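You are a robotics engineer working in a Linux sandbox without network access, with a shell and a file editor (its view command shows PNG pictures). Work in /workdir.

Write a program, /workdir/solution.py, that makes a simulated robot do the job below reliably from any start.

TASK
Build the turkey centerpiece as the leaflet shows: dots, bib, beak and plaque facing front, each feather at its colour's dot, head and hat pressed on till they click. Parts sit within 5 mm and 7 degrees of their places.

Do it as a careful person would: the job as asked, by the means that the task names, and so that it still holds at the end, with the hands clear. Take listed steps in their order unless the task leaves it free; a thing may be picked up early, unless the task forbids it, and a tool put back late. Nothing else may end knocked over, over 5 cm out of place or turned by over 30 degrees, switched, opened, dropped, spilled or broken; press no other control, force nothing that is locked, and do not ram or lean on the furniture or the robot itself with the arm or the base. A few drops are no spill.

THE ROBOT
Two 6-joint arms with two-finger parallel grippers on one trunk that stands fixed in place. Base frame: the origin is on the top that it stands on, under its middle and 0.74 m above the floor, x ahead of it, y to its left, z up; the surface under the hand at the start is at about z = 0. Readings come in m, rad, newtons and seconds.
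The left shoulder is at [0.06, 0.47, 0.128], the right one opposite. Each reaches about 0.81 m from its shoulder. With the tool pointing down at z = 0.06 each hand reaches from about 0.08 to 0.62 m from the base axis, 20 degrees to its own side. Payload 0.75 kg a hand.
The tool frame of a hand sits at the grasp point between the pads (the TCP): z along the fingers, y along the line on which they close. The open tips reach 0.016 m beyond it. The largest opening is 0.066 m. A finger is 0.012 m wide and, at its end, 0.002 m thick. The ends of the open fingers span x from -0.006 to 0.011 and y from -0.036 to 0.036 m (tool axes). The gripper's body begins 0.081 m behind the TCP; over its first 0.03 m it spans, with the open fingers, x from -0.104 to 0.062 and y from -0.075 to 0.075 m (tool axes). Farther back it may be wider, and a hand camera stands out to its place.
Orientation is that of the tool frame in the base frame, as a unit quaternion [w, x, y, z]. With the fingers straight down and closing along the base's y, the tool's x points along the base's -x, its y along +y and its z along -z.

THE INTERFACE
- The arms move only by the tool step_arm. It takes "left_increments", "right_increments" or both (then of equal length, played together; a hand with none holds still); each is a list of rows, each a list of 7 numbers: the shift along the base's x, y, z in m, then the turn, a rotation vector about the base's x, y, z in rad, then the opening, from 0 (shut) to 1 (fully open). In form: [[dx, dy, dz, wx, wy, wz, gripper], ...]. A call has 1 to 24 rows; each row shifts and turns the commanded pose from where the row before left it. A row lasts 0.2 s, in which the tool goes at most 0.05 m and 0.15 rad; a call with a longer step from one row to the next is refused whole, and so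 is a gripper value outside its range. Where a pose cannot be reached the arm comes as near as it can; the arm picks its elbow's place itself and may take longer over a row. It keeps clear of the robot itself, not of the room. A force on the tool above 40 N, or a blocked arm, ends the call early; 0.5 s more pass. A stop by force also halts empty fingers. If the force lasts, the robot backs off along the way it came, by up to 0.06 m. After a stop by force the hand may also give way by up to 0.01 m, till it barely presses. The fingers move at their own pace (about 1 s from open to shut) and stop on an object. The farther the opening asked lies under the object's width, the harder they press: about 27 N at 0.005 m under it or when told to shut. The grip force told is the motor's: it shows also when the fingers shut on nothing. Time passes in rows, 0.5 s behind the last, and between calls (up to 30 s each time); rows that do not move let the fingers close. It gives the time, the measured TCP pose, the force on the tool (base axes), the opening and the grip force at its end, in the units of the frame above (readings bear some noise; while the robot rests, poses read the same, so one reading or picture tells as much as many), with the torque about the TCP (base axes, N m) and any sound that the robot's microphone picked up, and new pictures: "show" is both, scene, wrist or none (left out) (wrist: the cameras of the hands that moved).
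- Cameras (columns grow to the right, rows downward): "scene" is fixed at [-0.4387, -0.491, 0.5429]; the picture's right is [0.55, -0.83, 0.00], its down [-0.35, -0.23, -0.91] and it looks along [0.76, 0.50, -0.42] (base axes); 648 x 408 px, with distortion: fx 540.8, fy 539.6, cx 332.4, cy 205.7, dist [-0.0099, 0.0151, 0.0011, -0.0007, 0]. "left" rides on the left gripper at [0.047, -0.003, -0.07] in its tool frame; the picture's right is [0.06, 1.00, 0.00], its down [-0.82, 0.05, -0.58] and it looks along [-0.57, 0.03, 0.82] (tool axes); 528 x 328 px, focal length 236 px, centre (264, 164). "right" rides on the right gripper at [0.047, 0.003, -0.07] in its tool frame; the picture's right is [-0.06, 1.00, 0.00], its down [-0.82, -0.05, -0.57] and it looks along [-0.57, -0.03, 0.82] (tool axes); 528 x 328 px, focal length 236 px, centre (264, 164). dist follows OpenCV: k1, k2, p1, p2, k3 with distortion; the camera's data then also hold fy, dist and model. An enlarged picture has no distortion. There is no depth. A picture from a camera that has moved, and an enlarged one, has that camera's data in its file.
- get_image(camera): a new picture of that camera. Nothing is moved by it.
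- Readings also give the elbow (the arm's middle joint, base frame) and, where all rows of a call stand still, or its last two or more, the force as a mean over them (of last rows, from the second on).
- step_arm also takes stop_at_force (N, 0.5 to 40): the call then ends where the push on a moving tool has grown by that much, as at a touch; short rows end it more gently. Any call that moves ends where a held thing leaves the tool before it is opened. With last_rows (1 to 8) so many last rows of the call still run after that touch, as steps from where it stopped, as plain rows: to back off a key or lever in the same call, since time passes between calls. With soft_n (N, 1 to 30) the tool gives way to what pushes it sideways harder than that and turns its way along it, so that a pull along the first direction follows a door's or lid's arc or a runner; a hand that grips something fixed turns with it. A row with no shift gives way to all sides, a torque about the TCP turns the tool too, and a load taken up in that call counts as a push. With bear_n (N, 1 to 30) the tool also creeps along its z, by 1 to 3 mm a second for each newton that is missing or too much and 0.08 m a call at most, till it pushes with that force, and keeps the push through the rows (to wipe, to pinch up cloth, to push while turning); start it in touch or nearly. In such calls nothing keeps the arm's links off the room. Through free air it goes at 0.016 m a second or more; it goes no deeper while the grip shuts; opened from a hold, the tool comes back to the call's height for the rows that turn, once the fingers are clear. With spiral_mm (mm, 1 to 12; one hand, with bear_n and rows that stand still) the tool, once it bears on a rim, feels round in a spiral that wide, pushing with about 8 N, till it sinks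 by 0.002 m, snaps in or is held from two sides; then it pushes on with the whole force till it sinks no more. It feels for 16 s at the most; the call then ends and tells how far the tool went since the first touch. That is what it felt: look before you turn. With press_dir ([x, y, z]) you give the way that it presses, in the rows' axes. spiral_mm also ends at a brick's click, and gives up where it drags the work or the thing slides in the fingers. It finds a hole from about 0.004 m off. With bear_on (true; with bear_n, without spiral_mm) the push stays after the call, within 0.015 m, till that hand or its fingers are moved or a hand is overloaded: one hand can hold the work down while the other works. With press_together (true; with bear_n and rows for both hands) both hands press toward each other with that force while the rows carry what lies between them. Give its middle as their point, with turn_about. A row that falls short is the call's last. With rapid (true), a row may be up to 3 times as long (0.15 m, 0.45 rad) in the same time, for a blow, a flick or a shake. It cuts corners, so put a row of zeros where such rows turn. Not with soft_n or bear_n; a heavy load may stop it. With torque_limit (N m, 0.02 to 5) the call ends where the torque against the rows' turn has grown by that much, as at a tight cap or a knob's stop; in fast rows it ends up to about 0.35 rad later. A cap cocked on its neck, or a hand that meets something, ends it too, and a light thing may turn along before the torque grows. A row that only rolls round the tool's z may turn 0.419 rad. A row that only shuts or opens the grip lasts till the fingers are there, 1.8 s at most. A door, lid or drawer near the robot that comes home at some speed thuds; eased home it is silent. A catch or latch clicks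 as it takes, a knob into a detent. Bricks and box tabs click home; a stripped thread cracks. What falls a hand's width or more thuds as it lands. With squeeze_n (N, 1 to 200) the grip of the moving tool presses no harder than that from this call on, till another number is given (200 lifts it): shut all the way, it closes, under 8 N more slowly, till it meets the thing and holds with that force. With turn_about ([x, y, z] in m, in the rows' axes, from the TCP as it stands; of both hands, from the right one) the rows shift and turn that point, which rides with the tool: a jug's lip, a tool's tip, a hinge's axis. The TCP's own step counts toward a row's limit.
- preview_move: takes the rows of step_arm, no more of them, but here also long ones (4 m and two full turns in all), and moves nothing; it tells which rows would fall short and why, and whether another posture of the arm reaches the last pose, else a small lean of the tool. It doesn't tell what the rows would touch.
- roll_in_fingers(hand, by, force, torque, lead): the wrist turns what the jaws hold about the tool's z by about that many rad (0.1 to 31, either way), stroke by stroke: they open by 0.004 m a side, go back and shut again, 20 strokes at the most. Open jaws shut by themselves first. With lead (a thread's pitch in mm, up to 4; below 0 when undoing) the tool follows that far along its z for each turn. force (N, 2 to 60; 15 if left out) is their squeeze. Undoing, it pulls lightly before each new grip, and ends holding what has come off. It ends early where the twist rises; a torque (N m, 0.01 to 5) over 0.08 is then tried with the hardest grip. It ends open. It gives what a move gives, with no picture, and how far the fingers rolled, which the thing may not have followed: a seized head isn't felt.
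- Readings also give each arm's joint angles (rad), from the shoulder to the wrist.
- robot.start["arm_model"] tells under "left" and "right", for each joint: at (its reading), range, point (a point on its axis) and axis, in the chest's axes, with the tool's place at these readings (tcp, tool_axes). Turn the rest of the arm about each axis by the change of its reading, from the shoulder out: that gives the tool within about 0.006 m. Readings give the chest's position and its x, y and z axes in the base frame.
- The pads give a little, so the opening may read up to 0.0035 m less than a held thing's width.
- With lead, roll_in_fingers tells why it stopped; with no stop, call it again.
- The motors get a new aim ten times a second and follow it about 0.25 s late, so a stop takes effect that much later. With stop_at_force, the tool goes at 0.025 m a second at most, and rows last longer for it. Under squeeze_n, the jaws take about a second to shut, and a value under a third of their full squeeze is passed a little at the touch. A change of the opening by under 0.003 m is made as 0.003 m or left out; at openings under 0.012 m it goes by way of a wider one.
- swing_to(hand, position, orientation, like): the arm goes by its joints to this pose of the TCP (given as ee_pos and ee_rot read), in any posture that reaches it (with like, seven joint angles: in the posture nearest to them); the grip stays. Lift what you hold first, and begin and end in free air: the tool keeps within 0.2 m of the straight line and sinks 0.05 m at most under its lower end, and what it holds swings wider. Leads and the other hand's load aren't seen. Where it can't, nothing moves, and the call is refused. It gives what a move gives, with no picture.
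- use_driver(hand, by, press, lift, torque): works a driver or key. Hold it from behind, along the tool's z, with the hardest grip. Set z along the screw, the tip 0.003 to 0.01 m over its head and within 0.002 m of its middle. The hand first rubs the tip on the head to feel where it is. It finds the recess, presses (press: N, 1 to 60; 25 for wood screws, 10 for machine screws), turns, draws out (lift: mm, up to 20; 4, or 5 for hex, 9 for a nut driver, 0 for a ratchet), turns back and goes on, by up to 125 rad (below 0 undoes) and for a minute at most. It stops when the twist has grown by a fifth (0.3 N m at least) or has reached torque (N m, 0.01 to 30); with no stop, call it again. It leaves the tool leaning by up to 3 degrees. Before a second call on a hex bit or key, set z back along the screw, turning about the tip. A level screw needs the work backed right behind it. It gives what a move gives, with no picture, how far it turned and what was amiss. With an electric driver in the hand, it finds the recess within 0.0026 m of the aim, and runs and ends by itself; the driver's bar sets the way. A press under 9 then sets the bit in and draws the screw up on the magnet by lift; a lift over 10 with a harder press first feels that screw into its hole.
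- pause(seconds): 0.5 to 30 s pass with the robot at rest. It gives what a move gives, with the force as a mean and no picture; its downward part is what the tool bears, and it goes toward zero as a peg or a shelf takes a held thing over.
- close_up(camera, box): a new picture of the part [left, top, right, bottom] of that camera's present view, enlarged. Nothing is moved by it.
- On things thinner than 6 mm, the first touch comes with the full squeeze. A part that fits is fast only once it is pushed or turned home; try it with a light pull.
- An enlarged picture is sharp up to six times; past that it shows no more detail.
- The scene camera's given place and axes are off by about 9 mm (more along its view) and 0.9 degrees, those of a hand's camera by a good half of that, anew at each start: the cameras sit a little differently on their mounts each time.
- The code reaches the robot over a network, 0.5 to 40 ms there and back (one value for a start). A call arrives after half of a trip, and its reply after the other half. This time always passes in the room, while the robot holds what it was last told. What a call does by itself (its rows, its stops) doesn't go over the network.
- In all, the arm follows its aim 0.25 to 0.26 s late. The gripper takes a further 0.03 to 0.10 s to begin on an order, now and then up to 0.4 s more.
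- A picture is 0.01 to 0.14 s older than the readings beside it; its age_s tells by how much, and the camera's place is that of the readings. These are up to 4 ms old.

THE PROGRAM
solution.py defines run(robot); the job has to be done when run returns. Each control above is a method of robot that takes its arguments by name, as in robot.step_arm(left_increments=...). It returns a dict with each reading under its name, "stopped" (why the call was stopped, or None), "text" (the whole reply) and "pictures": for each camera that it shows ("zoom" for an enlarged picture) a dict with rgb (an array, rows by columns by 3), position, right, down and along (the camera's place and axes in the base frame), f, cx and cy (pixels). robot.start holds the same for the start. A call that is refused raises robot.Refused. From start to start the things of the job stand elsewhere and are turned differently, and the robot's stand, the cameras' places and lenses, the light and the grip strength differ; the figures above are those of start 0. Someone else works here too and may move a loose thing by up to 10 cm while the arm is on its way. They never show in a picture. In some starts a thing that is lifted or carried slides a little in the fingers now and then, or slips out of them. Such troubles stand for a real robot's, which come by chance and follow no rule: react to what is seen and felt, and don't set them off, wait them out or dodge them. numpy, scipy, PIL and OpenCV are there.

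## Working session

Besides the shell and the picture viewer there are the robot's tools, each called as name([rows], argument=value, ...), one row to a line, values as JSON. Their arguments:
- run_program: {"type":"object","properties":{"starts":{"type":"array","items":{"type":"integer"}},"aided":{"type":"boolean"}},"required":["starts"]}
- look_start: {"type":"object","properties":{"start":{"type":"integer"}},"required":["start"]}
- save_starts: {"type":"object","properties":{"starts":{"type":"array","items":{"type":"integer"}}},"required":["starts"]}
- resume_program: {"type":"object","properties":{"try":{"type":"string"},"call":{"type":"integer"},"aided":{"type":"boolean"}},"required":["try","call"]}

Start 0 reads:
t: 0.0
left_ee_pos: [0.3206, 0.2689, 0.2493]
left_ee_rot: [-0.008, 0.002, 1.0, 0.006]
left_ft_force: [-0.2, -0.4, 0.6]
left_torque: [-0.01, 0.03, -0.01]
left_opening: 0.066
left_grasp_force: 0.0
left_joint angles: [0.658, -0.086, 0.0, 1.6, 0.0, 1.648, 0.654]
left_elbow: [0.087, 0.4491, 0.4322]
right_ee_pos: [0.3471, -0.054, 0.2169]
right_ee_rot: [-0.007, -0.004, 1.0, -0.01]
right_ft_force: [0.1, 1.2, 0.7]
right_torque: [0.0, 0.04, 0.03]
right_opening: 0.066
right_grasp_force: 0.1
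right_joint angles: [0.967, 0.607, 0.0, 0.707, 0.002, 1.852, 0.956]
right_elbow: [0.1851, -0.2891, 0.3401]
chest position: [-0.0, 0.0, 0.128]
chest axes: [[1.0, 0.0, 0.0], [0.0, 1.0, 0.0], [0.0, 0.0, 1.0]]
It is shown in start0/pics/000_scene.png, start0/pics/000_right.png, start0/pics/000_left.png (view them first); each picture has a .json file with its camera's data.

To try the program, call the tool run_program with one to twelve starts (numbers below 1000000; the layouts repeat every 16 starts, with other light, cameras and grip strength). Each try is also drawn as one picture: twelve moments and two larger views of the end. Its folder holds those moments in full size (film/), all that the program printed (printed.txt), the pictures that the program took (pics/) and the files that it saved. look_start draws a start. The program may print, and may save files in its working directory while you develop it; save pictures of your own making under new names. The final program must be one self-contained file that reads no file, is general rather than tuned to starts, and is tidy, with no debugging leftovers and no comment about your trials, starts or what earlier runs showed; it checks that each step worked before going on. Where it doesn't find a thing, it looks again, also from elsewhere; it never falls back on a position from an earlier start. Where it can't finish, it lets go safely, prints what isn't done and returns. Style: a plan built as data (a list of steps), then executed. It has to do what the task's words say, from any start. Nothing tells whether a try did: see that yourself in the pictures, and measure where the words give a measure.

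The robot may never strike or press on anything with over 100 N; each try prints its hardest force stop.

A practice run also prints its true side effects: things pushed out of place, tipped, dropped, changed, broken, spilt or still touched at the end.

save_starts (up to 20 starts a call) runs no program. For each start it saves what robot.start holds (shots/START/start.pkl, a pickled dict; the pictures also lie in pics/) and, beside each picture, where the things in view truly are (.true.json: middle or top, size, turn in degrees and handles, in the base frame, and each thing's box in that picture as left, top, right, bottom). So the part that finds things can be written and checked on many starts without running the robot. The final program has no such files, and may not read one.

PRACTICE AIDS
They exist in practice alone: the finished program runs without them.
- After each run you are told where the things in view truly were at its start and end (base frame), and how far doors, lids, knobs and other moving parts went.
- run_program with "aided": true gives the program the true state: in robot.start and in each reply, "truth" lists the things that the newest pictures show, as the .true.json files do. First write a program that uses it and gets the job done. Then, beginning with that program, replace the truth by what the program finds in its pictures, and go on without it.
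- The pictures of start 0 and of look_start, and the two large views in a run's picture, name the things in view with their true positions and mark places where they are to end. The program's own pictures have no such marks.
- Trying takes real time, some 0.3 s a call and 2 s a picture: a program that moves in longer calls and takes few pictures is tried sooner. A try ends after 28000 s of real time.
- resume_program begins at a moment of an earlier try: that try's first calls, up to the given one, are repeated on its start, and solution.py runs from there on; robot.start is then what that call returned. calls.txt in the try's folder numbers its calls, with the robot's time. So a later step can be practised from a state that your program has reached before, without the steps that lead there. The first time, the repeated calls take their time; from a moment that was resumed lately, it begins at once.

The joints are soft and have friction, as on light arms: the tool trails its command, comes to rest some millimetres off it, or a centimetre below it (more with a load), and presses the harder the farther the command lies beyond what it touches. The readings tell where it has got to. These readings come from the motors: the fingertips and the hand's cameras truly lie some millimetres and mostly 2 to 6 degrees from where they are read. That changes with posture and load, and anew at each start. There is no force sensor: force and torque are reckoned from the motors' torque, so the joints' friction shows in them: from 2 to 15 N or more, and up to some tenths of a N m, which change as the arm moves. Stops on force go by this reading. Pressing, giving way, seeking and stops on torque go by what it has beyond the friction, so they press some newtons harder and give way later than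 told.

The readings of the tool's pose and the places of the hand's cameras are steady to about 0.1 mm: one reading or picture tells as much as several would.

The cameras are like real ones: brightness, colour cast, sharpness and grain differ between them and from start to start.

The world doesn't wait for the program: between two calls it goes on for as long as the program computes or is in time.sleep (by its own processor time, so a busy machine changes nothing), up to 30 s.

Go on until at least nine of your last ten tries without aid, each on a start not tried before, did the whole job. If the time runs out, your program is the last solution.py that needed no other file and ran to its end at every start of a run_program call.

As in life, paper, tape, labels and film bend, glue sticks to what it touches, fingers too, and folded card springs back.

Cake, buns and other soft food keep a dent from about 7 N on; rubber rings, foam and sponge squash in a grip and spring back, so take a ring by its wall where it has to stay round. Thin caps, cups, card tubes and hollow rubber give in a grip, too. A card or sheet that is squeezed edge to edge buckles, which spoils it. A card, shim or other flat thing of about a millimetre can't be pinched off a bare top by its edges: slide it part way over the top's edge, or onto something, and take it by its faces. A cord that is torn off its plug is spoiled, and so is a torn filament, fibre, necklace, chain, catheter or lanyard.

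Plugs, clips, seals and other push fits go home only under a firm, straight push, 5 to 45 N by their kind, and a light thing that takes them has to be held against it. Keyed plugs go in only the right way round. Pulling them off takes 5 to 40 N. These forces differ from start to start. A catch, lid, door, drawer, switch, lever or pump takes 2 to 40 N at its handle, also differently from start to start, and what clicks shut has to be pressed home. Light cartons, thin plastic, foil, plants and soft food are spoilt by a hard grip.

```bash
cd /workdir; ls -laR . | head -50; for f in start0/pics/*.json; do echo $f; cat $f; echo; done; nproc; free -g; python3 -c "import cv2, scipy, numpy; print(cv2.__version__, scipy.__version__, numpy.__version__)"
```

```text
.:
total 16
drwxr-xr-x  4 agent agent 4096 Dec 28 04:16 .
drwxr-xr-x 22 root  root  4096 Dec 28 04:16 ..
drwxr-xr-x  2 agent agent 4096 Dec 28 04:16 pics
drwxr-xr-x  3 agent agent 4096 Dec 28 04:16 start0

./pics:
total 8
drwxr-xr-x 2 agent agent 4096 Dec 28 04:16 .
drwxr-xr-x 4 agent agent 4096 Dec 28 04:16 ..

./start0:
total 12
drwxr-xr-x 3 agent agent 4096 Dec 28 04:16 .
drwxr-xr-x 4 agent agent 4096 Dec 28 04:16 ..
drwxr-xr-x 2 agent agent 4096 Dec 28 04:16 pics

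./start0/pics:
total 840
drwxr-xr-x 2 agent agent   4096 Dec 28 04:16 .
drwxr-xr-x 3 agent agent   4096 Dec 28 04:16 ..
-rw-r--r-- 1 agent agent    198 Jan  1  1970 000_left.json
-rw-r--r-- 1 agent agent 228108 Jan  1  1970 000_left.png
-rw-r--r-- 1 agent agent    200 Jan  1  1970 000_right.json
-rw-r--r-- 1 agent agent 206069 Jan  1  1970 000_right.png
-rw-r--r-- 1 agent agent    275 Jan  1  1970 000_scene.json
-rw-r--r-- 1 agent agent 400088 Jan  1  1970 000_scene.png
start0/pics/000_left.json
{"position": [0.2748, 0.2652, 0.3197], "right": [-0.0571, 0.9983, 0.0121], "down": [0.8256, 0.0404, 0.5627], "along": [0.5612, 0.0421, -0.8266], "f": 235.5, "cx": 264.0, "cy": 164.0, "age_s": 0.128}
start0/pics/000_right.json
{"position": [0.3002, -0.0508, 0.2877], "right": [0.0497, 0.9985, -0.0208], "down": [0.8252, -0.0293, 0.564], "along": [0.5626, -0.0452, -0.8255], "f": 235.5, "cx": 264.0, "cy": 164.0, "age_s": 0.128}
start0/pics/000_scene.json
{"position": [-0.4387, -0.491, 0.5429], "right": [0.552, -0.8338, 0.0], "down": [-0.353, -0.2337, -0.906], "along": [0.7554, 0.5001, -0.4233], "f": 540.8, "cx": 332.4, "cy": 205.7, "fy": 539.6, "dist": [-0.0099, 0.0151, 0.0011, -0.0007, 0], "model": "radial", "age_s": 0.136}
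2
               total        used        free      shared  buff/cache   available
Mem:               3           0           3           0           0           3
Swap:              0           0           0
4.12.0 1.16.1 2.3.5
```

View /workdir/start0/pics/000_scene.png

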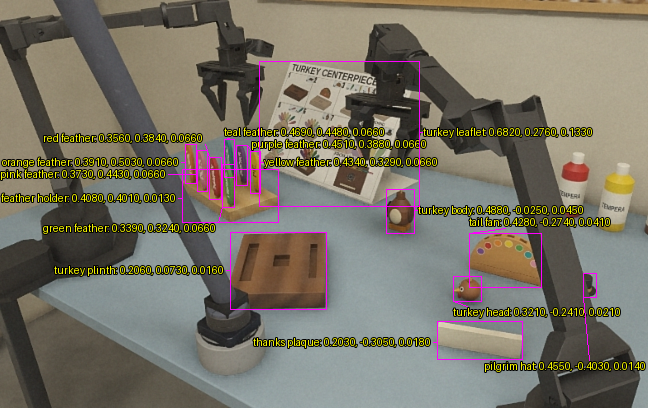

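View /workdir/start0/pics/000_right.png

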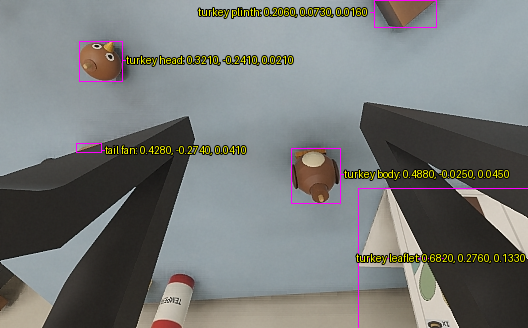

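View /workdir/start0/pics/000_left.png

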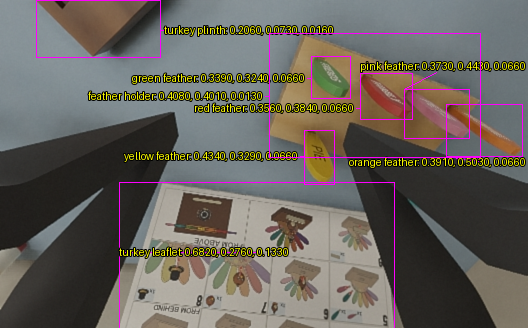

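save_starts(starts=[0,1,2,3,4,5,6,7,8,9,10,11,12,13,14,15])

```text
shots/0: start.pkl, pics/000_scene.true.json, pics/000_right.true.json, pics/000_left.true.json
shots/1: start.pkl, pics/000_scene.true.json, pics/000_right.true.json, pics/000_left.true.json
shots/2: start.pkl, pics/000_scene.true.json, pics/000_right.true.json, pics/000_left.true.json
shots/3: start.pkl, pics/000_scene.true.json, pics/000_right.true.json, pics/000_left.true.json
shots/4: start.pkl, pics/000_scene.true.json, pics/000_right.true.json, pics/000_left.true.json
shots/5: start.pkl, pics/000_scene.true.json, pics/000_right.true.json, pics/000_left.true.json
shots/6: start.pkl, pics/000_scene.true.json, pics/000_right.true.json, pics/000_left.true.json
shots/7: start.pkl, pics/000_scene.true.json, pics/000_right.true.json, pics/000_left.true.json
shots/8: start.pkl, pics/000_scene.true.json, pics/000_right.true.json, pics/000_left.true.json
shots/9: start.pkl, pics/000_scene.true.json, pics/000_right.true.json, pics/000_left.true.json
shots/10: start.pkl, pics/000_scene.true.json, pics/000_right.true.json, pics/000_left.true.json
shots/11: start.pkl, pics/000_scene.true.json, pics/000_right.true.json, pics/000_left.true.json
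shots/12: start.pkl, pics/000_scene.true.json, pics/000_right.true.json, pics/000_left.true.json
shots/13: start.pkl, pics/000_scene.true.json, pics/000_right.true.json, pics/000_left.true.json
shots/14: start.pkl, pics/000_scene.true.json, pics/000_right.true.json, pics/000_left.true.json
shots/15: start.pkl, pics/000_scene.true.json, pics/000_right.true.json, pics/000_left.true.json
```

```bash
cd /workdir; ls shots/0 shots/0/pics; cat shots/0/pics/000_scene.true.json; python3 -c "
import pickle
s=pickle.load(open('shots/0/start.pkl','rb'))
for k,v in s.items():
    if k=='pictures':
        for c,p in v.items(): print(c,{a:(b if a!='rgb' else b.shape) for a,b in p.items()})
    else: print(k,repr(v))
"
```

```text
shots/0:
pics
start.pkl

shots/0/pics:
000_left.json
000_left.png
000_left.true.json
000_right.json
000_right.png
000_right.true.json
000_scene.json
000_scene.png
000_scene.true.json
{"time_s": 0.0, "things": [{"name": "turkey plinth", "centre": [0.206, 0.073, 0.016], "size": [0.21, 0.164, 0.032], "yaw": 35.0, "tilt": 0, "foot_top_z": [0.0, 0.032], "box": [230, 232, 326, 309]}, {"name": "tail fan", "centre": [0.428, -0.274, 0.041], "size": [0.132, 0.019, 0.082], "yaw": -85.0, "tilt": 0, "foot_top_z": [0.0, 0.082], "box": [469, 233, 541, 287]}, {"name": "purple feather", "centre": [0.451, 0.388, 0.066], "size": [0.032, 0.008, 0.119], "yaw": -106.0, "tilt": 0, "foot_top_z": [0.006, 0.125], "box": [236, 145, 247, 185]}, {"name": "red feather", "centre": [0.356, 0.384, 0.066], "size": [0.032, 0.008, 0.119], "yaw": -106.0, "tilt": 0, "foot_top_z": [0.006, 0.125], "box": [209, 157, 221, 199]}, {"name": "orange feather", "centre": [0.391, 0.503, 0.066], "size": [0.032, 0.008, 0.119], "yaw": -106.0, "tilt": 0, "foot_top_z": [0.006, 0.125], "box": [185, 144, 196, 183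]}, {"name": "yellow feather", "centre": [0.434, 0.329, 0.066], "size": [0.032, 0.008, 0.119], "yaw": -106.0, "tilt": 0, "foot_top_z": [0.006, 0.125], "box": [250, 151, 260, 193]}, {"name": "green feather", "centre": [0.339, 0.324, 0.066], "size": [0.032, 0.008, 0.119], "yaw": -106.0, "tilt": 0, "foot_top_z": [0.006, 0.125], "box": [222, 164, 234, 207]}, {"name": "teal feather", "centre": [0.469, 0.448, 0.066], "size": [0.032, 0.008, 0.119], "yaw": -106.0, "tilt": 0, "foot_top_z": [0.006, 0.125], "box": [224, 139, 234, 177]}, {"name": "pink feather", "centre": [0.373, 0.443, 0.066], "size": [0.032, 0.008, 0.119], "yaw": -106.0, "tilt": 0, "foot_top_z": [0.006, 0.125], "box": [197, 150, 207, 191]}, {"name": "turkey body", "centre": [0.488, -0.025, 0.045], "size": [0.056, 0.05, 0.091], "yaw": -89.0, "tilt": 0, "foot_top_z": [0.0, 0.091], "box": [386, 189, 414, 233]}, {"name": "thanks plaque", "centre": [0.203, -0.305, 0.018], "size": [0.12, 0.012, 0.036], "yaw": 108.0, "tilt": 0, "foot_top_z": [0.0, 0.036], "box": [437, 321, 522, 359]}, {"name": "turkey head", "centre": [0.321, -0.241, 0.021], "size": [0.038, 0.048, 0.043], "yaw": -143.0, "tilt": 0, "foot_top_z": [0.0, 0.043], "box": [453, 276, 481, 301]}, {"name": "pilgrim hat", "centre": [0.455, -0.403, 0.014], "size": [0.042, 0.042, 0.027], "yaw": 169.0, "tilt": 0, "foot_top_z": [0.0, 0.027], "box": [583, 273, 596, 297]}, {"name": "feather holder", "centre": [0.408, 0.401, 0.013], "size": [0.236, 0.13, 0.026], "yaw": -106.0, "tilt": 0, "foot_top_z": [0.0, 0.026], "box": [182, 169, 278, 222]}, {"name": "turkey leaflet", "centre": [0.682, 0.276, 0.133], "size": [0.42, 0.193, 0.265], "yaw": -99.0, "tilt": 0, "foot_top_z": [0.0, 0.265], "box": [259, 61, 419, 206]}]}stopped None
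text 't: 0.0\nleft_ee_pos: [0.3206, 0.2689, 0.2493]\nleft_ee_rot: [-0.008, 0.002, 1.0, 0.006]\nleft_ft_force: [-0.2, -0.4, 0.6]\nleft_torque: [-0.01, 0.03, -0.01]\nleft_opening: 0.066\nleft_grasp_force: 0.0\nleft_joint angles: [0.658, -0.086, 0.0, 1.6, 0.0, 1.648, 0.654]\nleft_elbow: [0.087, 0.4491, 0.4322]\nright_ee_pos: [0.3471, -0.054, 0.2169]\nright_ee_rot: [-0.007, -0.004, 1.0, -0.01]\nright_ft_force: [0.1, 1.2, 0.7]\nright_torque: [0.0, 0.04, 0.03]\nright_opening: 0.066\nright_grasp_force: 0.1\nright_joint angles: [0.967, 0.607, 0.0, 0.707, 0.002, 1.852, 0.956]\nright_elbow: [0.1851, -0.2891, 0.3401]\nchest position: [-0.0, 0.0, 0.128]\nchest axes: [[1.0, 0.0, 0.0], [0.0, 1.0, 0.0], [0.0, 0.0, 1.0]]'
t 0.0
left_ee_pos [0.3206, 0.2689, 0.2493]
left_ee_rot [-0.008, 0.002, 1.0, 0.006]
left_ft_force [-0.2, -0.4, 0.6]
left_torque [-0.01, 0.03, -0.01]
left_opening 0.066
left_grasp_force 0.0
left_joint angles [0.658, -0.086, 0.0, 1.6, 0.0, 1.648, 0.654]
left_elbow [0.087, 0.4491, 0.4322]
right_ee_pos [0.3471, -0.054, 0.2169]
right_ee_rot [-0.007, -0.004, 1.0, -0.01]
right_ft_force [0.1, 1.2, 0.7]
right_torque [0.0, 0.04, 0.03]
right_opening 0.066
right_grasp_force 0.1
right_joint angles [0.967, 0.607, 0.0, 0.707, 0.002, 1.852, 0.956]
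right_elbow [0.1851, -0.2891, 0.3401]
chest position [-0.0, 0.0, 0.128]
chest axes [[1.0, 0.0, 0.0], [0.0, 1.0, 0.0], [0.0, 0.0, 1.0]]
scene {'position': array([-0.4387, -0.491 ,  0.5429]), 'right': array([ 0.552 , -0.8338,  0.    ]), 'down': array([-0.353 , -0.2337, -0.906 ]), 'along': array([ 0.7554,  0.5001, -0.4233]), 'f': 540.8, 'cx': 332.4, 'cy': 205.7, 'fy': 539.6, 'dist': array([-0.0099,  0.0151,  0.0011, -0.0007,  0.    ]), 'model': 'radial', 'age_s': 0.136, 'rgb': (408, 648, 3)}
right {'position': array([ 0.3002, -0.0508,  0.2877]), 'right': array([ 0.0497,  0.9985, -0.0208]), 'down': array([ 0.8252, -0.0293,  0.564 ]), 'along': array([ 0.5626, -0.0452, -0.8255]), 'f': 235.5, 'cx': 264.0, 'cy': 164.0, 'age_s': 0.128, 'rgb': (328, 528, 3)}
left {'position': array([0.2748, 0.2652, 0.3197]), 'right': array([-0.0571,  0.9983,  0.0121]), 'down': array([0.8256, 0.0404, 0.5627]), 'along': array([ 0.5612,  0.0421, -0.8266]), 'f': 235.5, 'cx': 264.0, 'cy': 164.0, 'age_s': 0.128, 'rgb': (328, 528, 3)}
arm_model {'left': {'at': [0.65712, -0.08587, 0.0, 1.60012, 0.00035, 1.64724, 0.65363], 'range': [[-3.05433, 3.05433], [-1.81514, 1.22173], [0.0, 0.0], [0.03491, 3.10669], [-3.05433, 3.05433], [-1.8326, 2.19911], [-3.05433, 3.05433]], 'point': [[0.06, 0.47, -0.048], [0.06, 0.47, 0.0], [0.06, 0.47, 0.0], [0.0866, 0.4495, 0.304], [0.2447, 0.3275, 0.3154], [0.3237, 0.2665, 0.321], [0.3221, 0.2678, 0.2163]], 'axis': [[0.0, 0.0, -1.0], [0.6109, 0.7917, 0.0], [0.0, 0.0, 0.0], [0.6109, 0.7917, 0.0], [-0.7904, 0.6099, -0.0566], [0.6109, 0.7917, -0.0003], [0.0159, -0.0119, 0.9998]], 'slides': [False, False, False, False, False, False, False], 'tcp': [0.3206, 0.2689, 0.1213], 'tool_axes': [[-0.9999, 0.0027, 0.0152], [0.0029, 0.9999, 0.0118], [-0.0151, 0.0119, -0.9998]]}, 'right': {'at':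 [0.96621, 0.60772, 0.0, 0.70633, 0.00105, 1.85197, 0.95609], 'range': [[-3.05433, 3.05433], [-1.81514, 1.22173], [0.0, 0.0], [0.03491, 3.10669], [-3.05433, 3.05433], [-1.8326, 2.19911], [-3.05433, 3.05433]], 'point': [[0.06, -0.47, -0.048], [0.06, -0.47, 0.0], [0.06, -0.47, 0.0], [0.1851, -0.2888, 0.2123], [0.2951, -0.1297, 0.2631], [0.3501, -0.0501, 0.2885], [0.3485, -0.0522, 0.1838]], 'axis': [[0.0, 0.0, 1.0], [-0.8228, 0.5684, 0.0], [0.0, 0.0, 0.0], [-0.8228, 0.5684, 0.0], [0.5498, 0.7958, 0.2539], [-0.8229, 0.5682, 0.001], [-0.0147, -0.0196, -0.9997]], 'slides': [False, False, False, False, False, False, False], 'tcp': [0.3472, -0.054, 0.0888], 'tool_axes': [[-0.9999, -0.0096, 0.0141], [-0.0098, 0.9998, -0.0194], [-0.0139, -0.0196, -0.9997]]}}
```

```bash
cd /workdir; cat > show_layouts.py <<'E'
import json,pickle,numpy as np
from PIL import Image
for s in range(16):
    d={}
    for c in ['scene','left','right']:
        for t in json.load(open(f'shots/{s}/pics/000_{c}.true.json'))['things']:
            d[t['name']]=t
    st=pickle.load(open(f'shots/{s}/start.pkl','rb'))
    print('---',s,'L',st['left_ee_pos'],'R',st['right_ee_pos'], 'cam',st['pictures']['scene']['position'], st['chest position'])
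    for n,t in d.items():
        print('   ',n.ljust(16),t['centre'],t['size'],t['yaw'],t['tilt'])
ims=[Image.open(f'shots/{s}/pics/000_scene.png') for s in range(16)]
for k in range(4):
    M=Image.new('RGB',(648*2,408*2))
    for i in range(4): M.paste(ims[k*4+i],((i%2)*648,(i//2)*408))
    M.save(f'pics/scenes{k}.png')
E
python3 show_layouts.py
```

```text
--- 0 L [0.3206, 0.2689, 0.2493] R [0.3471, -0.054, 0.2169] cam [-0.4387 -0.491   0.5429] [-0.0, 0.0, 0.128]
    turkey plinth    [0.206, 0.073, 0.016] [0.21, 0.164, 0.032] 35.0 0
    tail fan         [0.428, -0.274, 0.041] [0.132, 0.019, 0.082] -85.0 0
    purple feather   [0.451, 0.388, 0.066] [0.032, 0.008, 0.119] -106.0 0
    red feather      [0.356, 0.384, 0.066] [0.032, 0.008, 0.119] -106.0 0
    orange feather   [0.391, 0.503, 0.066] [0.032, 0.008, 0.119] -106.0 0
    yellow feather   [0.434, 0.329, 0.066] [0.032, 0.008, 0.119] -106.0 0
    green feather    [0.339, 0.324, 0.066] [0.032, 0.008, 0.119] -106.0 0
    teal feather     [0.469, 0.448, 0.066] [0.032, 0.008, 0.119] -106.0 0
    pink feather     [0.373, 0.443, 0.066] [0.032, 0.008, 0.119] -106.0 0
    turkey body      [0.488, -0.025, 0.045] [0.056, 0.05, 0.091] -89.0 0
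    thanks plaque    [0.203, -0.305, 0.018] [0.12, 0.012, 0.036] 108.0 0
    turkey head      [0.321, -0.241, 0.021] [0.038, 0.048, 0.043] -143.0 0
    pilgrim hat      [0.455, -0.403, 0.014] [0.042, 0.042, 0.027] 169.0 0
    feather holder   [0.408, 0.401, 0.013] [0.236, 0.13, 0.026] -106.0 0
    turkey leaflet   [0.682, 0.276, 0.133] [0.42, 0.193, 0.265] -99.0 0
--- 1 L [0.4013, 0.3892, 0.2655] R [0.3956, -0.4683, 0.261] cam [ 0.0489 -0.9366  0.3702] [-0.0, -0.0, 0.1281]
    turkey plinth    [0.353, 0.12, 0.016] [0.21, 0.164, 0.032] -122.0 0
    tail fan         [0.411, -0.227, 0.041] [0.132, 0.019, 0.082] -81.0 0
    purple feather   [0.322, 0.404, 0.066] [0.032, 0.008, 0.119] -83.0 0
    red feather      [0.236, 0.362, 0.066] [0.032, 0.008, 0.119] -83.0 0
    orange feather   [0.217, 0.479, 0.066] [0.032, 0.008, 0.119] -83.0 9
    yellow feather   [0.329, 0.342, 0.066] [0.032, 0.008, 0.119] -83.0 0
    green feather    [0.243, 0.301, 0.066] [0.032, 0.008, 0.119] -83.0 0
    teal feather     [0.315, 0.465, 0.066] [0.032, 0.008, 0.119] -83.0 0
    pink feather     [0.229, 0.424, 0.066] [0.032, 0.008, 0.119] -83.0 0
    turkey body      [0.468, -0.095, 0.045] [0.056, 0.05, 0.091] -152.0 0
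    thanks plaque    [0.234, -0.115, 0.018] [0.12, 0.012, 0.036] -124.0 0
    turkey head      [0.325, -0.114, 0.021] [0.038, 0.048, 0.043] -76.0 0
    pilgrim hat      [0.308, -0.264, 0.014] [0.042, 0.042, 0.027] -33.0 0
    feather holder   [0.277, 0.398, 0.013] [0.236, 0.13, 0.026] -83.0 0
    turkey leaflet   [0.636, 0.509, 0.133] [0.42, 0.193, 0.265] -81.0 0
    yellow tempera bottle [0.735, -0.35, 0.071] [0.054, 0.054, 0.142] 0.0 0
--- 2 L [0.3435, 0.0776, 0.217] R [0.3351, -0.2493, 0.2588] cam [0.1465 0.8271 0.4951] [-0.0001, 0.0, 0.128]
    turkey plinth    [0.262, -0.075, 0.016] [0.21, 0.164, 0.032] 177.0 0
    tail fan         [0.376, -0.269, 0.041] [0.132, 0.019, 0.082] -85.0 0
    purple feather   [0.371, 0.201, 0.066] [0.032, 0.008, 0.119] -118.0 0
    red feather      [0.277, 0.216, 0.066] [0.032, 0.008, 0.119] -118.0 0
    orange feather   [0.336, 0.325, 0.066] [0.032, 0.008, 0.119] -118.0 0
    yellow feather   [0.341, 0.146, 0.066] [0.032, 0.008, 0.119] -118.0 0
    green feather    [0.247, 0.162, 0.066] [0.032, 0.008, 0.119] -118.0 0
    teal feather     [0.4, 0.255, 0.066] [0.032, 0.008, 0.119] -118.0 0
    pink feather     [0.306, 0.271, 0.066] [0.032, 0.008, 0.119] -118.0 0
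    turkey body      [0.524, -0.294, 0.045] [0.056, 0.05, 0.091] 156.0 0
    thanks plaque    [0.163, -0.338, 0.018] [0.12, 0.012, 0.036] -75.0 0
    turkey head      [0.265, -0.228, 0.021] [0.038, 0.048, 0.043] -22.0 0
    pilgrim hat      [0.268, -0.367, 0.014] [0.042, 0.042, 0.027] 84.0 0
    feather holder   [0.331, 0.222, 0.013] [0.236, 0.13, 0.026] -118.0 0
    turkey leaflet   [0.621, 0.215, 0.133] [0.42, 0.193, 0.265] -88.0 0
--- 3 L [0.2823, 0.215, 0.3136] R [0.3947, -0.4701, 0.2021] cam [0.0822 0.9974 0.3754] [0.0, -0.0, 0.1279]
    turkey plinth    [0.385, -0.014, 0.016] [0.21, 0.164, 0.032] -147.0 0
    tail fan         [0.484, -0.274, 0.041] [0.132, 0.019, 0.082] -53.0 0
    purple feather   [0.335, 0.385, 0.066] [0.032, 0.008, 0.119] -88.0 0
    red feather      [0.246, 0.351, 0.066] [0.032, 0.008, 0.119] -88.0 0
    orange feather   [0.242, 0.475, 0.066] [0.032, 0.008, 0.119] -88.0 0
    yellow feather   [0.337, 0.323, 0.066] [0.032, 0.008, 0.119] -88.0 0
    green feather    [0.248, 0.289, 0.066] [0.032, 0.008, 0.119] -88.0 0
    teal feather     [0.333, 0.447, 0.066] [0.032, 0.008, 0.119] -88.0 0
    pink feather     [0.244, 0.413, 0.066] [0.032, 0.008, 0.119] -88.0 0
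    turkey body      [0.127, 0.042, 0.045] [0.056, 0.05, 0.091] 53.0 0
    thanks plaque    [0.224, -0.174, 0.018] [0.12, 0.012, 0.036] -85.0 0
    turkey head      [0.27, -0.331, 0.021] [0.038, 0.048, 0.043] -95.0 0
    pilgrim hat      [0.383, -0.369, 0.014] [0.042, 0.042, 0.027] -119.0 0
    feather holder   [0.29, 0.384, 0.013] [0.236, 0.13, 0.026] -88.0 0
    turkey leaflet   [0.537, 0.367, 0.133] [0.42, 0.193, 0.265] -90.0 0
    yellow tempera bottle [0.735, -0.4, 0.071] [0.054, 0.054, 0.142] 0.0 0
--- 4 L [0.3036, 0.1817, 0.2619] R [0.2711, -0.0964, 0.269] cam [-0.6426  1.041   0.6383] [-0.0, -0.0, 0.1282]
    turkey plinth    [0.335, 0.112, 0.016] [0.21, 0.164, 0.032] 172.0 0
    tail fan         [0.481, -0.148, 0.041] [0.132, 0.019, 0.082] -102.0 0
    purple feather   [0.39, 0.432, 0.066] [0.032, 0.008, 0.119] -54.0 0
    red feather      [0.335, 0.354, 0.066] [0.032, 0.008, 0.119] -54.0 0
    orange feather   [0.262, 0.454, 0.066] [0.032, 0.008, 0.119] -54.0 0
    yellow feather   [0.426, 0.382, 0.066] [0.032, 0.008, 0.119] -54.0 0
    green feather    [0.371, 0.304, 0.066] [0.032, 0.008, 0.119] -54.0 0
    teal feather     [0.353, 0.482, 0.066] [0.032, 0.008, 0.119] -54.0 0
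    pink feather     [0.298, 0.404, 0.066] [0.032, 0.008, 0.119] -54.0 0
    turkey body      [0.062, -0.241, 0.045] [0.056, 0.05, 0.091] 121.0 0
    thanks plaque    [0.18, -0.232, 0.018] [0.12, 0.012, 0.036] -70.0 0
    turkey head      [0.416, -0.259, 0.021] [0.038, 0.048, 0.043] -114.0 0
    pilgrim hat      [0.385, -0.401, 0.014] [0.042, 0.042, 0.027] 175.0 0
    feather holder   [0.353, 0.405, 0.013] [0.236, 0.13, 0.026] -54.0 0
    turkey leaflet   [0.646, 0.317, 0.133] [0.42, 0.193, 0.265] -92.0 0
--- 5 L [0.3459, 0.2356, 0.251] R [0.2802, -0.061, 0.2472] cam [-0.5305  1.197   0.6613] [-0.0001, -0.0, 0.128]
    turkey plinth    [0.275, 0.09, 0.016] [0.21, 0.164, 0.032] 163.0 0
    tail fan         [0.472, -0.252, 0.041] [0.132, 0.019, 0.082] -112.0 0
    purple feather   [0.374, 0.336, 0.066] [0.032, 0.008, 0.119] -99.0 0
    red feather      [0.281, 0.32, 0.066] [0.032, 0.008, 0.119] -99.0 0
    orange feather   [0.3, 0.442, 0.066] [0.032, 0.008, 0.119] -99.0 0
    yellow feather   [0.365, 0.275, 0.066] [0.032, 0.008, 0.119] -99.0 0
    green feather    [0.271, 0.258, 0.066] [0.032, 0.008, 0.119] -99.0 0
    teal feather     [0.384, 0.397, 0.066] [0.032, 0.008, 0.119] -99.0 0
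    pink feather     [0.291, 0.381, 0.066] [0.032, 0.008, 0.119] -99.0 0
    turkey body      [0.101, -0.091, 0.045] [0.056, 0.05, 0.091] 137.0 0
    thanks plaque    [0.279, -0.153, 0.018] [0.12, 0.012, 0.036] -86.0 0
    turkey head      [0.336, -0.214, 0.021] [0.038, 0.048, 0.043] -87.0 0
    pilgrim hat      [0.435, -0.417, 0.014] [0.042, 0.042, 0.027] 27.0 0
    feather holder   [0.33, 0.343, 0.013] [0.236, 0.13, 0.026] -99.0 0
    turkey leaflet   [0.664, 0.428, 0.133] [0.42, 0.193, 0.265] -93.0 0
--- 6 L [0.3444, 0.0743, 0.2177] R [0.2934, -0.1976, 0.3058] cam [-0.3393 -0.8147  0.3572] [0.0, 0.0002, 0.1279]
    turkey plinth    [0.232, -0.06, 0.016] [0.21, 0.164, 0.032] 77.0 0
    tail fan         [0.467, -0.275, 0.041] [0.132, 0.019, 0.082] -121.0 0
    purple feather   [0.284, 0.232, 0.066] [0.032, 0.008, 0.119] -79.0 0
    red feather      [0.202, 0.185, 0.066] [0.032, 0.008, 0.119] -79.0 0
    orange feather   [0.178, 0.306, 0.066] [0.032, 0.008, 0.119] -79.0 0
    yellow feather   [0.296, 0.171, 0.066] [0.032, 0.008, 0.119] -79.0 0
    green feather    [0.214, 0.124, 0.066] [0.032, 0.008, 0.119] -79.0 0
    teal feather     [0.272, 0.293, 0.066] [0.032, 0.008, 0.119] -79.0 0
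    pink feather     [0.19, 0.246, 0.066] [0.032, 0.008, 0.119] -79.0 0
    turkey body      [0.067, -0.124, 0.045] [0.056, 0.05, 0.091] 23.0 0
    thanks plaque    [0.195, -0.292, 0.018] [0.12, 0.012, 0.036] -79.0 0
    turkey head      [0.275, -0.402, 0.021] [0.038, 0.048, 0.043] -108.0 0
    pilgrim hat      [0.392, -0.414, 0.014] [0.042, 0.042, 0.027] -21.0 0
    feather holder   [0.24, 0.224, 0.013] [0.236, 0.13, 0.026] -79.0 0
    turkey leaflet   [0.548, 0.352, 0.133] [0.42, 0.193, 0.265] -82.0 0
--- 7 L [0.3672, 0.1981, 0.2185] R [0.3947, -0.4707, 0.2095] cam [-0.3119  1.1346  0.6007] [-0.0, -0.0, 0.1277]
    turkey plinth    [0.359, 0.048, 0.016] [0.21, 0.164, 0.032] 80.0 0
    tail fan         [0.485, -0.281, 0.041] [0.132, 0.019, 0.082] -57.0 0
    purple feather   [0.326, 0.332, 0.066] [0.032, 0.008, 0.119] -87.0 0
    red feather      [0.238, 0.296, 0.066] [0.032, 0.008, 0.119] -87.0 0
    orange feather   [0.231, 0.419, 0.066] [0.032, 0.008, 0.119] -87.0 0
    yellow feather   [0.329, 0.27, 0.066] [0.032, 0.008, 0.119] -87.0 0
    green feather    [0.241, 0.234, 0.066] [0.032, 0.008, 0.119] -87.0 0
    teal feather     [0.322, 0.394, 0.066] [0.032, 0.008, 0.119] -87.0 0
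    pink feather     [0.234, 0.357, 0.066] [0.032, 0.008, 0.119] -87.0 0
    thanks plaque    [0.097, -0.174, 0.018] [0.12, 0.012, 0.036] -94.0 0
    turkey head      [0.395, -0.252, 0.021] [0.038, 0.048, 0.043] -8.0 0
    pilgrim hat      [0.313, -0.361, 0.014] [0.042, 0.042, 0.027] -98.0 0
    feather holder   [0.281, 0.329, 0.013] [0.236, 0.13, 0.026] -87.0 0
    turkey leaflet   [0.62, 0.316, 0.133] [0.42, 0.193, 0.265] -88.0 0
    yellow tempera bottle [0.685, -0.45, 0.071] [0.054, 0.054, 0.142] 0.0 0
    brown tempera bottle [0.705, -0.54, 0.071] [0.054, 0.054, 0.142] 0.0 0
--- 8 L [0.3739, 0.3815, 0.3049] R [0.2877, 0.0066, 0.2163] cam [-1.0478  1.0693  0.6836] [-0.0001, -0.0001, 0.1279]
    turkey plinth    [0.262, 0.149, 0.016] [0.21, 0.164, 0.032] 2.0 0
    tail fan         [0.365, -0.26, 0.041] [0.132, 0.019, 0.082] -80.0 0
    purple feather   [0.396, 0.469, 0.066] [0.032, 0.008, 0.119] -61.0 0
    red feather      [0.332, 0.398, 0.066] [0.032, 0.008, 0.119] -61.0 0
    orange feather   [0.272, 0.507, 0.066] [0.032, 0.008, 0.119] -61.0 0
    yellow feather   [0.425, 0.414, 0.066] [0.032, 0.008, 0.119] -61.0 0
    green feather    [0.362, 0.344, 0.066] [0.032, 0.008, 0.119] -61.0 0
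    teal feather     [0.366, 0.523, 0.066] [0.032, 0.008, 0.119] -61.0 0
    pink feather     [0.302, 0.452, 0.066] [0.032, 0.008, 0.119] -61.0 0
    turkey body      [0.49, -0.011, 0.045] [0.056, 0.05, 0.091] -4.0 0
    thanks plaque    [0.178, -0.153, 0.018] [0.12, 0.012, 0.036] -54.0 0
    turkey head      [0.267, -0.194, 0.021] [0.038, 0.048, 0.043] -114.0 0
    pilgrim hat      [0.165, -0.368, 0.014] [0.042, 0.042, 0.027] -115.0 0
    feather holder   [0.356, 0.447, 0.013] [0.236, 0.13, 0.026] -61.0 0
    turkey leaflet   [0.626, 0.44, 0.133] [0.42, 0.193, 0.265] -78.0 0
--- 9 L [0.3449, 0.0708, 0.2173] R [0.3431, -0.2379, 0.2196] cam [-0.1273  0.7404  0.5492] [0.0, -0.0, 0.1279]
    turkey plinth    [0.196, -0.021, 0.016] [0.21, 0.164, 0.032] 152.0 0
    tail fan         [0.46, -0.201, 0.041] [0.132, 0.019, 0.082] -126.0 0
    purple feather   [0.446, 0.264, 0.066] [0.032, 0.008, 0.119] -87.0 0
    red feather      [0.358, 0.229, 0.066] [0.032, 0.008, 0.119] -87.0 0
    orange feather   [0.352, 0.353, 0.066] [0.032, 0.008, 0.119] -87.0 0
    yellow feather   [0.45, 0.202, 0.066] [0.032, 0.008, 0.119] -87.0 0
    green feather    [0.361, 0.167, 0.066] [0.032, 0.008, 0.119] -87.0 0
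    teal feather     [0.443, 0.326, 0.066] [0.032, 0.008, 0.119] -87.0 0
    pink feather     [0.355, 0.291, 0.066] [0.032, 0.008, 0.119] -87.0 0
    turkey body      [0.192, -0.19, 0.045] [0.056, 0.05, 0.091] -78.0 0
    thanks plaque    [0.084, -0.301, 0.018] [0.12, 0.012, 0.036] -56.0 0
    turkey head      [0.207, -0.266, 0.021] [0.038, 0.048, 0.043] -69.0 0
    pilgrim hat      [0.298, -0.354, 0.014] [0.042, 0.042, 0.027] 129.0 0
    feather holder   [0.402, 0.262, 0.013] [0.236, 0.13, 0.026] -87.0 0
    turkey leaflet   [0.618, 0.199, 0.133] [0.42, 0.193, 0.265] -87.0 0
    red tempera bottle [0.705, -0.36, 0.071] [0.054, 0.054, 0.142] 0.0 0
--- 10 L [0.3501, 0.0424, 0.2168] R [0.3099, -0.282, 0.3319] cam [-0.063  -0.2353  1.1905] [-0.0001, 0.0001, 0.1279]
    turkey plinth    [0.299, -0.017, 0.016] [0.21, 0.164, 0.032] 54.0 0
    tail fan         [0.505, -0.274, 0.041] [0.132, 0.019, 0.082] -109.0 0
    purple feather   [0.271, 0.317, 0.066] [0.032, 0.008, 0.119] -64.0 0
    red feather      [0.203, 0.25, 0.066] [0.032, 0.008, 0.119] -64.0 0
    orange feather   [0.149, 0.361, 0.066] [0.032, 0.008, 0.119] -64.0 0
    yellow feather   [0.298, 0.261, 0.066] [0.032, 0.008, 0.119] -64.0 0
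    green feather    [0.231, 0.194, 0.066] [0.032, 0.008, 0.119] -64.0 0
    pink feather     [0.176, 0.305, 0.066] [0.032, 0.008, 0.119] -64.0 0
    turkey body      [0.078, -0.308, 0.045] [0.056, 0.05, 0.091] 72.0 0
    thanks plaque    [0.298, -0.366, 0.018] [0.12, 0.012, 0.036] -82.0 0
    turkey head      [0.372, -0.34, 0.021] [0.038, 0.048, 0.043] -174.0 0
    pilgrim hat      [0.346, -0.526, 0.014] [0.042, 0.042, 0.027] -58.0 0
    feather holder   [0.23, 0.297, 0.013] [0.236, 0.13, 0.026] -64.0 0
    turkey leaflet   [0.567, 0.354, 0.133] [0.42, 0.193, 0.265] -87.0 0
--- 11 L [0.3233, 0.1423, 0.2186] R [0.3716, -0.1893, 0.2189] cam [-0.0909  1.1713  0.629 ] [-0.0, 0.0002, 0.128]
    turkey plinth    [0.385, 0.011, 0.016] [0.21, 0.164, 0.032] -77.0 0
    tail fan         [0.503, -0.245, 0.041] [0.132, 0.019, 0.082] -59.0 0
    purple feather   [0.344, 0.302, 0.066] [0.032, 0.008, 0.119] -72.0 0
    red feather      [0.269, 0.244, 0.066] [0.032, 0.008, 0.119] -72.0 0
    orange feather   [0.23, 0.362, 0.066] [0.032, 0.008, 0.119] -72.0 0
    yellow feather   [0.364, 0.243, 0.066] [0.032, 0.008, 0.119] -72.0 0
    green feather    [0.288, 0.185, 0.066] [0.032, 0.008, 0.119] -72.0 0
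    teal feather     [0.325, 0.361, 0.066] [0.032, 0.008, 0.119] -72.0 0
    pink feather     [0.249, 0.303, 0.066] [0.032, 0.008, 0.119] -72.0 0
    turkey body      [0.302, -0.232, 0.045] [0.056, 0.05, 0.091] 175.0 0
    thanks plaque    [0.175, -0.262, 0.018] [0.12, 0.012, 0.036] -77.0 0
    pilgrim hat      [0.399, -0.365, 0.014] [0.042, 0.042, 0.027] 63.0 0
    feather holder   [0.302, 0.288, 0.013] [0.236, 0.13, 0.026] -72.0 0
    turkey leaflet   [0.659, 0.281, 0.133] [0.42, 0.193, 0.265] -88.0 0
--- 12 L [0.3477, 0.0573, 0.2171] R [0.3016, -0.184, 0.2598] cam [-0.0779  0.8379  0.466 ] [-0.0, -0.0002, 0.128]
    turkey plinth    [0.387, -0.028, 0.016] [0.21, 0.164, 0.032] -103.0 0
    tail fan         [0.559, -0.243, 0.041] [0.132, 0.019, 0.082] -93.0 0
    purple feather   [0.479, 0.301, 0.066] [0.032, 0.008, 0.119] -83.0 0
    red feather      [0.393, 0.26, 0.066] [0.032, 0.008, 0.119] -83.0 0
    orange feather   [0.379, 0.383, 0.066] [0.032, 0.008, 0.119] -83.0 0
    yellow feather   [0.486, 0.239, 0.066] [0.032, 0.008, 0.119] -83.0 0
    green feather    [0.4, 0.198, 0.066] [0.032, 0.008, 0.119] -83.0 0
    teal feather     [0.472, 0.362, 0.066] [0.032, 0.008, 0.119] -83.0 0
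    pink feather     [0.386, 0.321, 0.066] [0.032, 0.008, 0.119] -83.0 0
    turkey body      [0.246, -0.222, 0.045] [0.056, 0.05, 0.091] -93.0 0
    thanks plaque    [0.147, -0.259, 0.018] [0.12, 0.012, 0.036] -88.0 0
    turkey head      [0.389, -0.277, 0.021] [0.038, 0.048, 0.043] -108.0 0
    pilgrim hat      [0.335, -0.494, 0.014] [0.042, 0.042, 0.027] 51.0 0
    feather holder   [0.434, 0.296, 0.013] [0.236, 0.13, 0.026] -83.0 0
    turkey leaflet   [0.668, 0.263, 0.133] [0.42, 0.193, 0.265] -90.0 0
--- 13 L [0.4106, 0.5628, 0.208] R [0.3045, -0.4581, 0.309] cam [-0.0503 -0.9469  0.4257] [-0.0002, -0.0001, 0.128]
    turkey plinth    [0.362, -0.168, 0.016] [0.21, 0.164, 0.032] -7.0 0
    tail fan         [0.382, -0.379, 0.041] [0.132, 0.019, 0.082] -93.0 0
    purple feather   [0.405, 0.208, 0.066] [0.032, 0.008, 0.119] -93.0 0
    red feather      [0.313, 0.181, 0.066] [0.032, 0.008, 0.119] -93.0 0
    orange feather   [0.319, 0.305, 0.066] [0.032, 0.008, 0.119] -93.0 0
    yellow feather   [0.402, 0.146, 0.066] [0.032, 0.008, 0.119] -93.0 0
    green feather    [0.31, 0.119, 0.066] [0.032, 0.008, 0.119] -93.0 0
    teal feather     [0.408, 0.27, 0.066] [0.032, 0.008, 0.119] -93.0 0
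    pink feather     [0.316, 0.243, 0.066] [0.032, 0.008, 0.119] -93.0 0
    turkey body      [0.231, -0.478, 0.045] [0.056, 0.05, 0.091] -168.0 0
    thanks plaque    [0.187, -0.289, 0.018] [0.12, 0.012, 0.036] -125.0 0
    turkey head      [0.249, -0.399, 0.021] [0.038, 0.048, 0.043] -93.0 0
    pilgrim hat      [0.317, -0.503, 0.014] [0.042, 0.042, 0.027] 31.0 0
    turkey leaflet   [0.59, 0.329, 0.133] [0.42, 0.193, 0.265] -81.0 0
    feather holder   [0.36, 0.21, 0.013] [0.236, 0.13, 0.026] -93.0 0
--- 14 L [0.3068, 0.1769, 0.2618] R [0.3366, -0.1037, 0.242] cam [-0.1413  1.2199  0.5717] [0.0002, -0.0002, 0.1279]
    turkey plinth    [0.242, 0.034, 0.016] [0.21, 0.164, 0.032] 35.0 0
    tail fan         [0.469, -0.286, 0.041] [0.132, 0.019, 0.082] -80.0 0
    purple feather   [0.423, 0.352, 0.066] [0.032, 0.008, 0.119] -82.0 0
    red feather      [0.338, 0.309, 0.066] [0.032, 0.008, 0.119] -82.0 0
    orange feather   [0.321, 0.432, 0.066] [0.032, 0.008, 0.119] -82.0 0
    yellow feather   [0.432, 0.291, 0.066] [0.032, 0.008, 0.119] -82.0 0
    green feather    [0.347, 0.248, 0.066] [0.032, 0.008, 0.119] -82.0 0
    teal feather     [0.414, 0.414, 0.066] [0.032, 0.008, 0.119] -82.0 0
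    pink feather     [0.33, 0.37, 0.066] [0.032, 0.008, 0.119] -82.0 0
    turkey body      [0.465, 0.097, 0.045] [0.056, 0.05, 0.091] 55.0 0
    thanks plaque    [0.253, -0.287, 0.018] [0.12, 0.012, 0.036] -117.0 0
    turkey head      [0.347, -0.186, 0.021] [0.038, 0.048, 0.043] -80.0 0
    pilgrim hat      [0.407, -0.357, 0.014] [0.042, 0.042, 0.027] -84.0 0
    feather holder   [0.379, 0.346, 0.013] [0.236, 0.13, 0.026] -82.0 0
    turkey leaflet   [0.682, 0.333, 0.133] [0.42, 0.193, 0.265] -84.0 0
--- 15 L [0.3956, 0.6072, 0.2052] R [0.4436, -0.3502, 0.2197] cam [0.0711 1.0214 0.4042] [-0.0, 0.0001, 0.1279]
    turkey plinth    [0.323, -0.11, 0.016] [0.21, 0.164, 0.032] 49.0 0
    tail fan         [0.359, -0.391, 0.041] [0.132, 0.019, 0.082] -96.0 0
    purple feather   [0.373, 0.255, 0.066] [0.032, 0.008, 0.119] -55.0 0
    red feather      [0.317, 0.178, 0.066] [0.032, 0.008, 0.119] -55.0 0
    orange feather   [0.246, 0.279, 0.066] [0.032, 0.008, 0.119] -55.0 0
    yellow feather   [0.409, 0.204, 0.066] [0.032, 0.008, 0.119] -55.0 0
    green feather    [0.353, 0.127, 0.066] [0.032, 0.008, 0.119] -55.0 0
    teal feather     [0.338, 0.306, 0.066] [0.032, 0.008, 0.119] -55.0 0
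    pink feather     [0.282, 0.229, 0.066] [0.032, 0.008, 0.119] -55.0 0
    turkey body      [0.493, -0.372, 0.045] [0.056, 0.05, 0.091] 27.0 0
    thanks plaque    [0.185, -0.322, 0.018] [0.12, 0.012, 0.036] -105.0 0
    turkey head      [0.262, -0.4, 0.021] [0.038, 0.048, 0.043] -70.0 0
    pilgrim hat      [0.302, -0.512, 0.014] [0.042, 0.042, 0.027] 167.0 0
    red tempera bottle [0.705, -0.41, 0.071] [0.054, 0.054, 0.142] 0.0 0
    yellow tempera bottle [0.685, -0.5, 0.071] [0.054, 0.054, 0.142] 0.0 0
    brown tempera bottle [0.705, -0.59, 0.071] [0.054, 0.054, 0.142] 0.0 0
```

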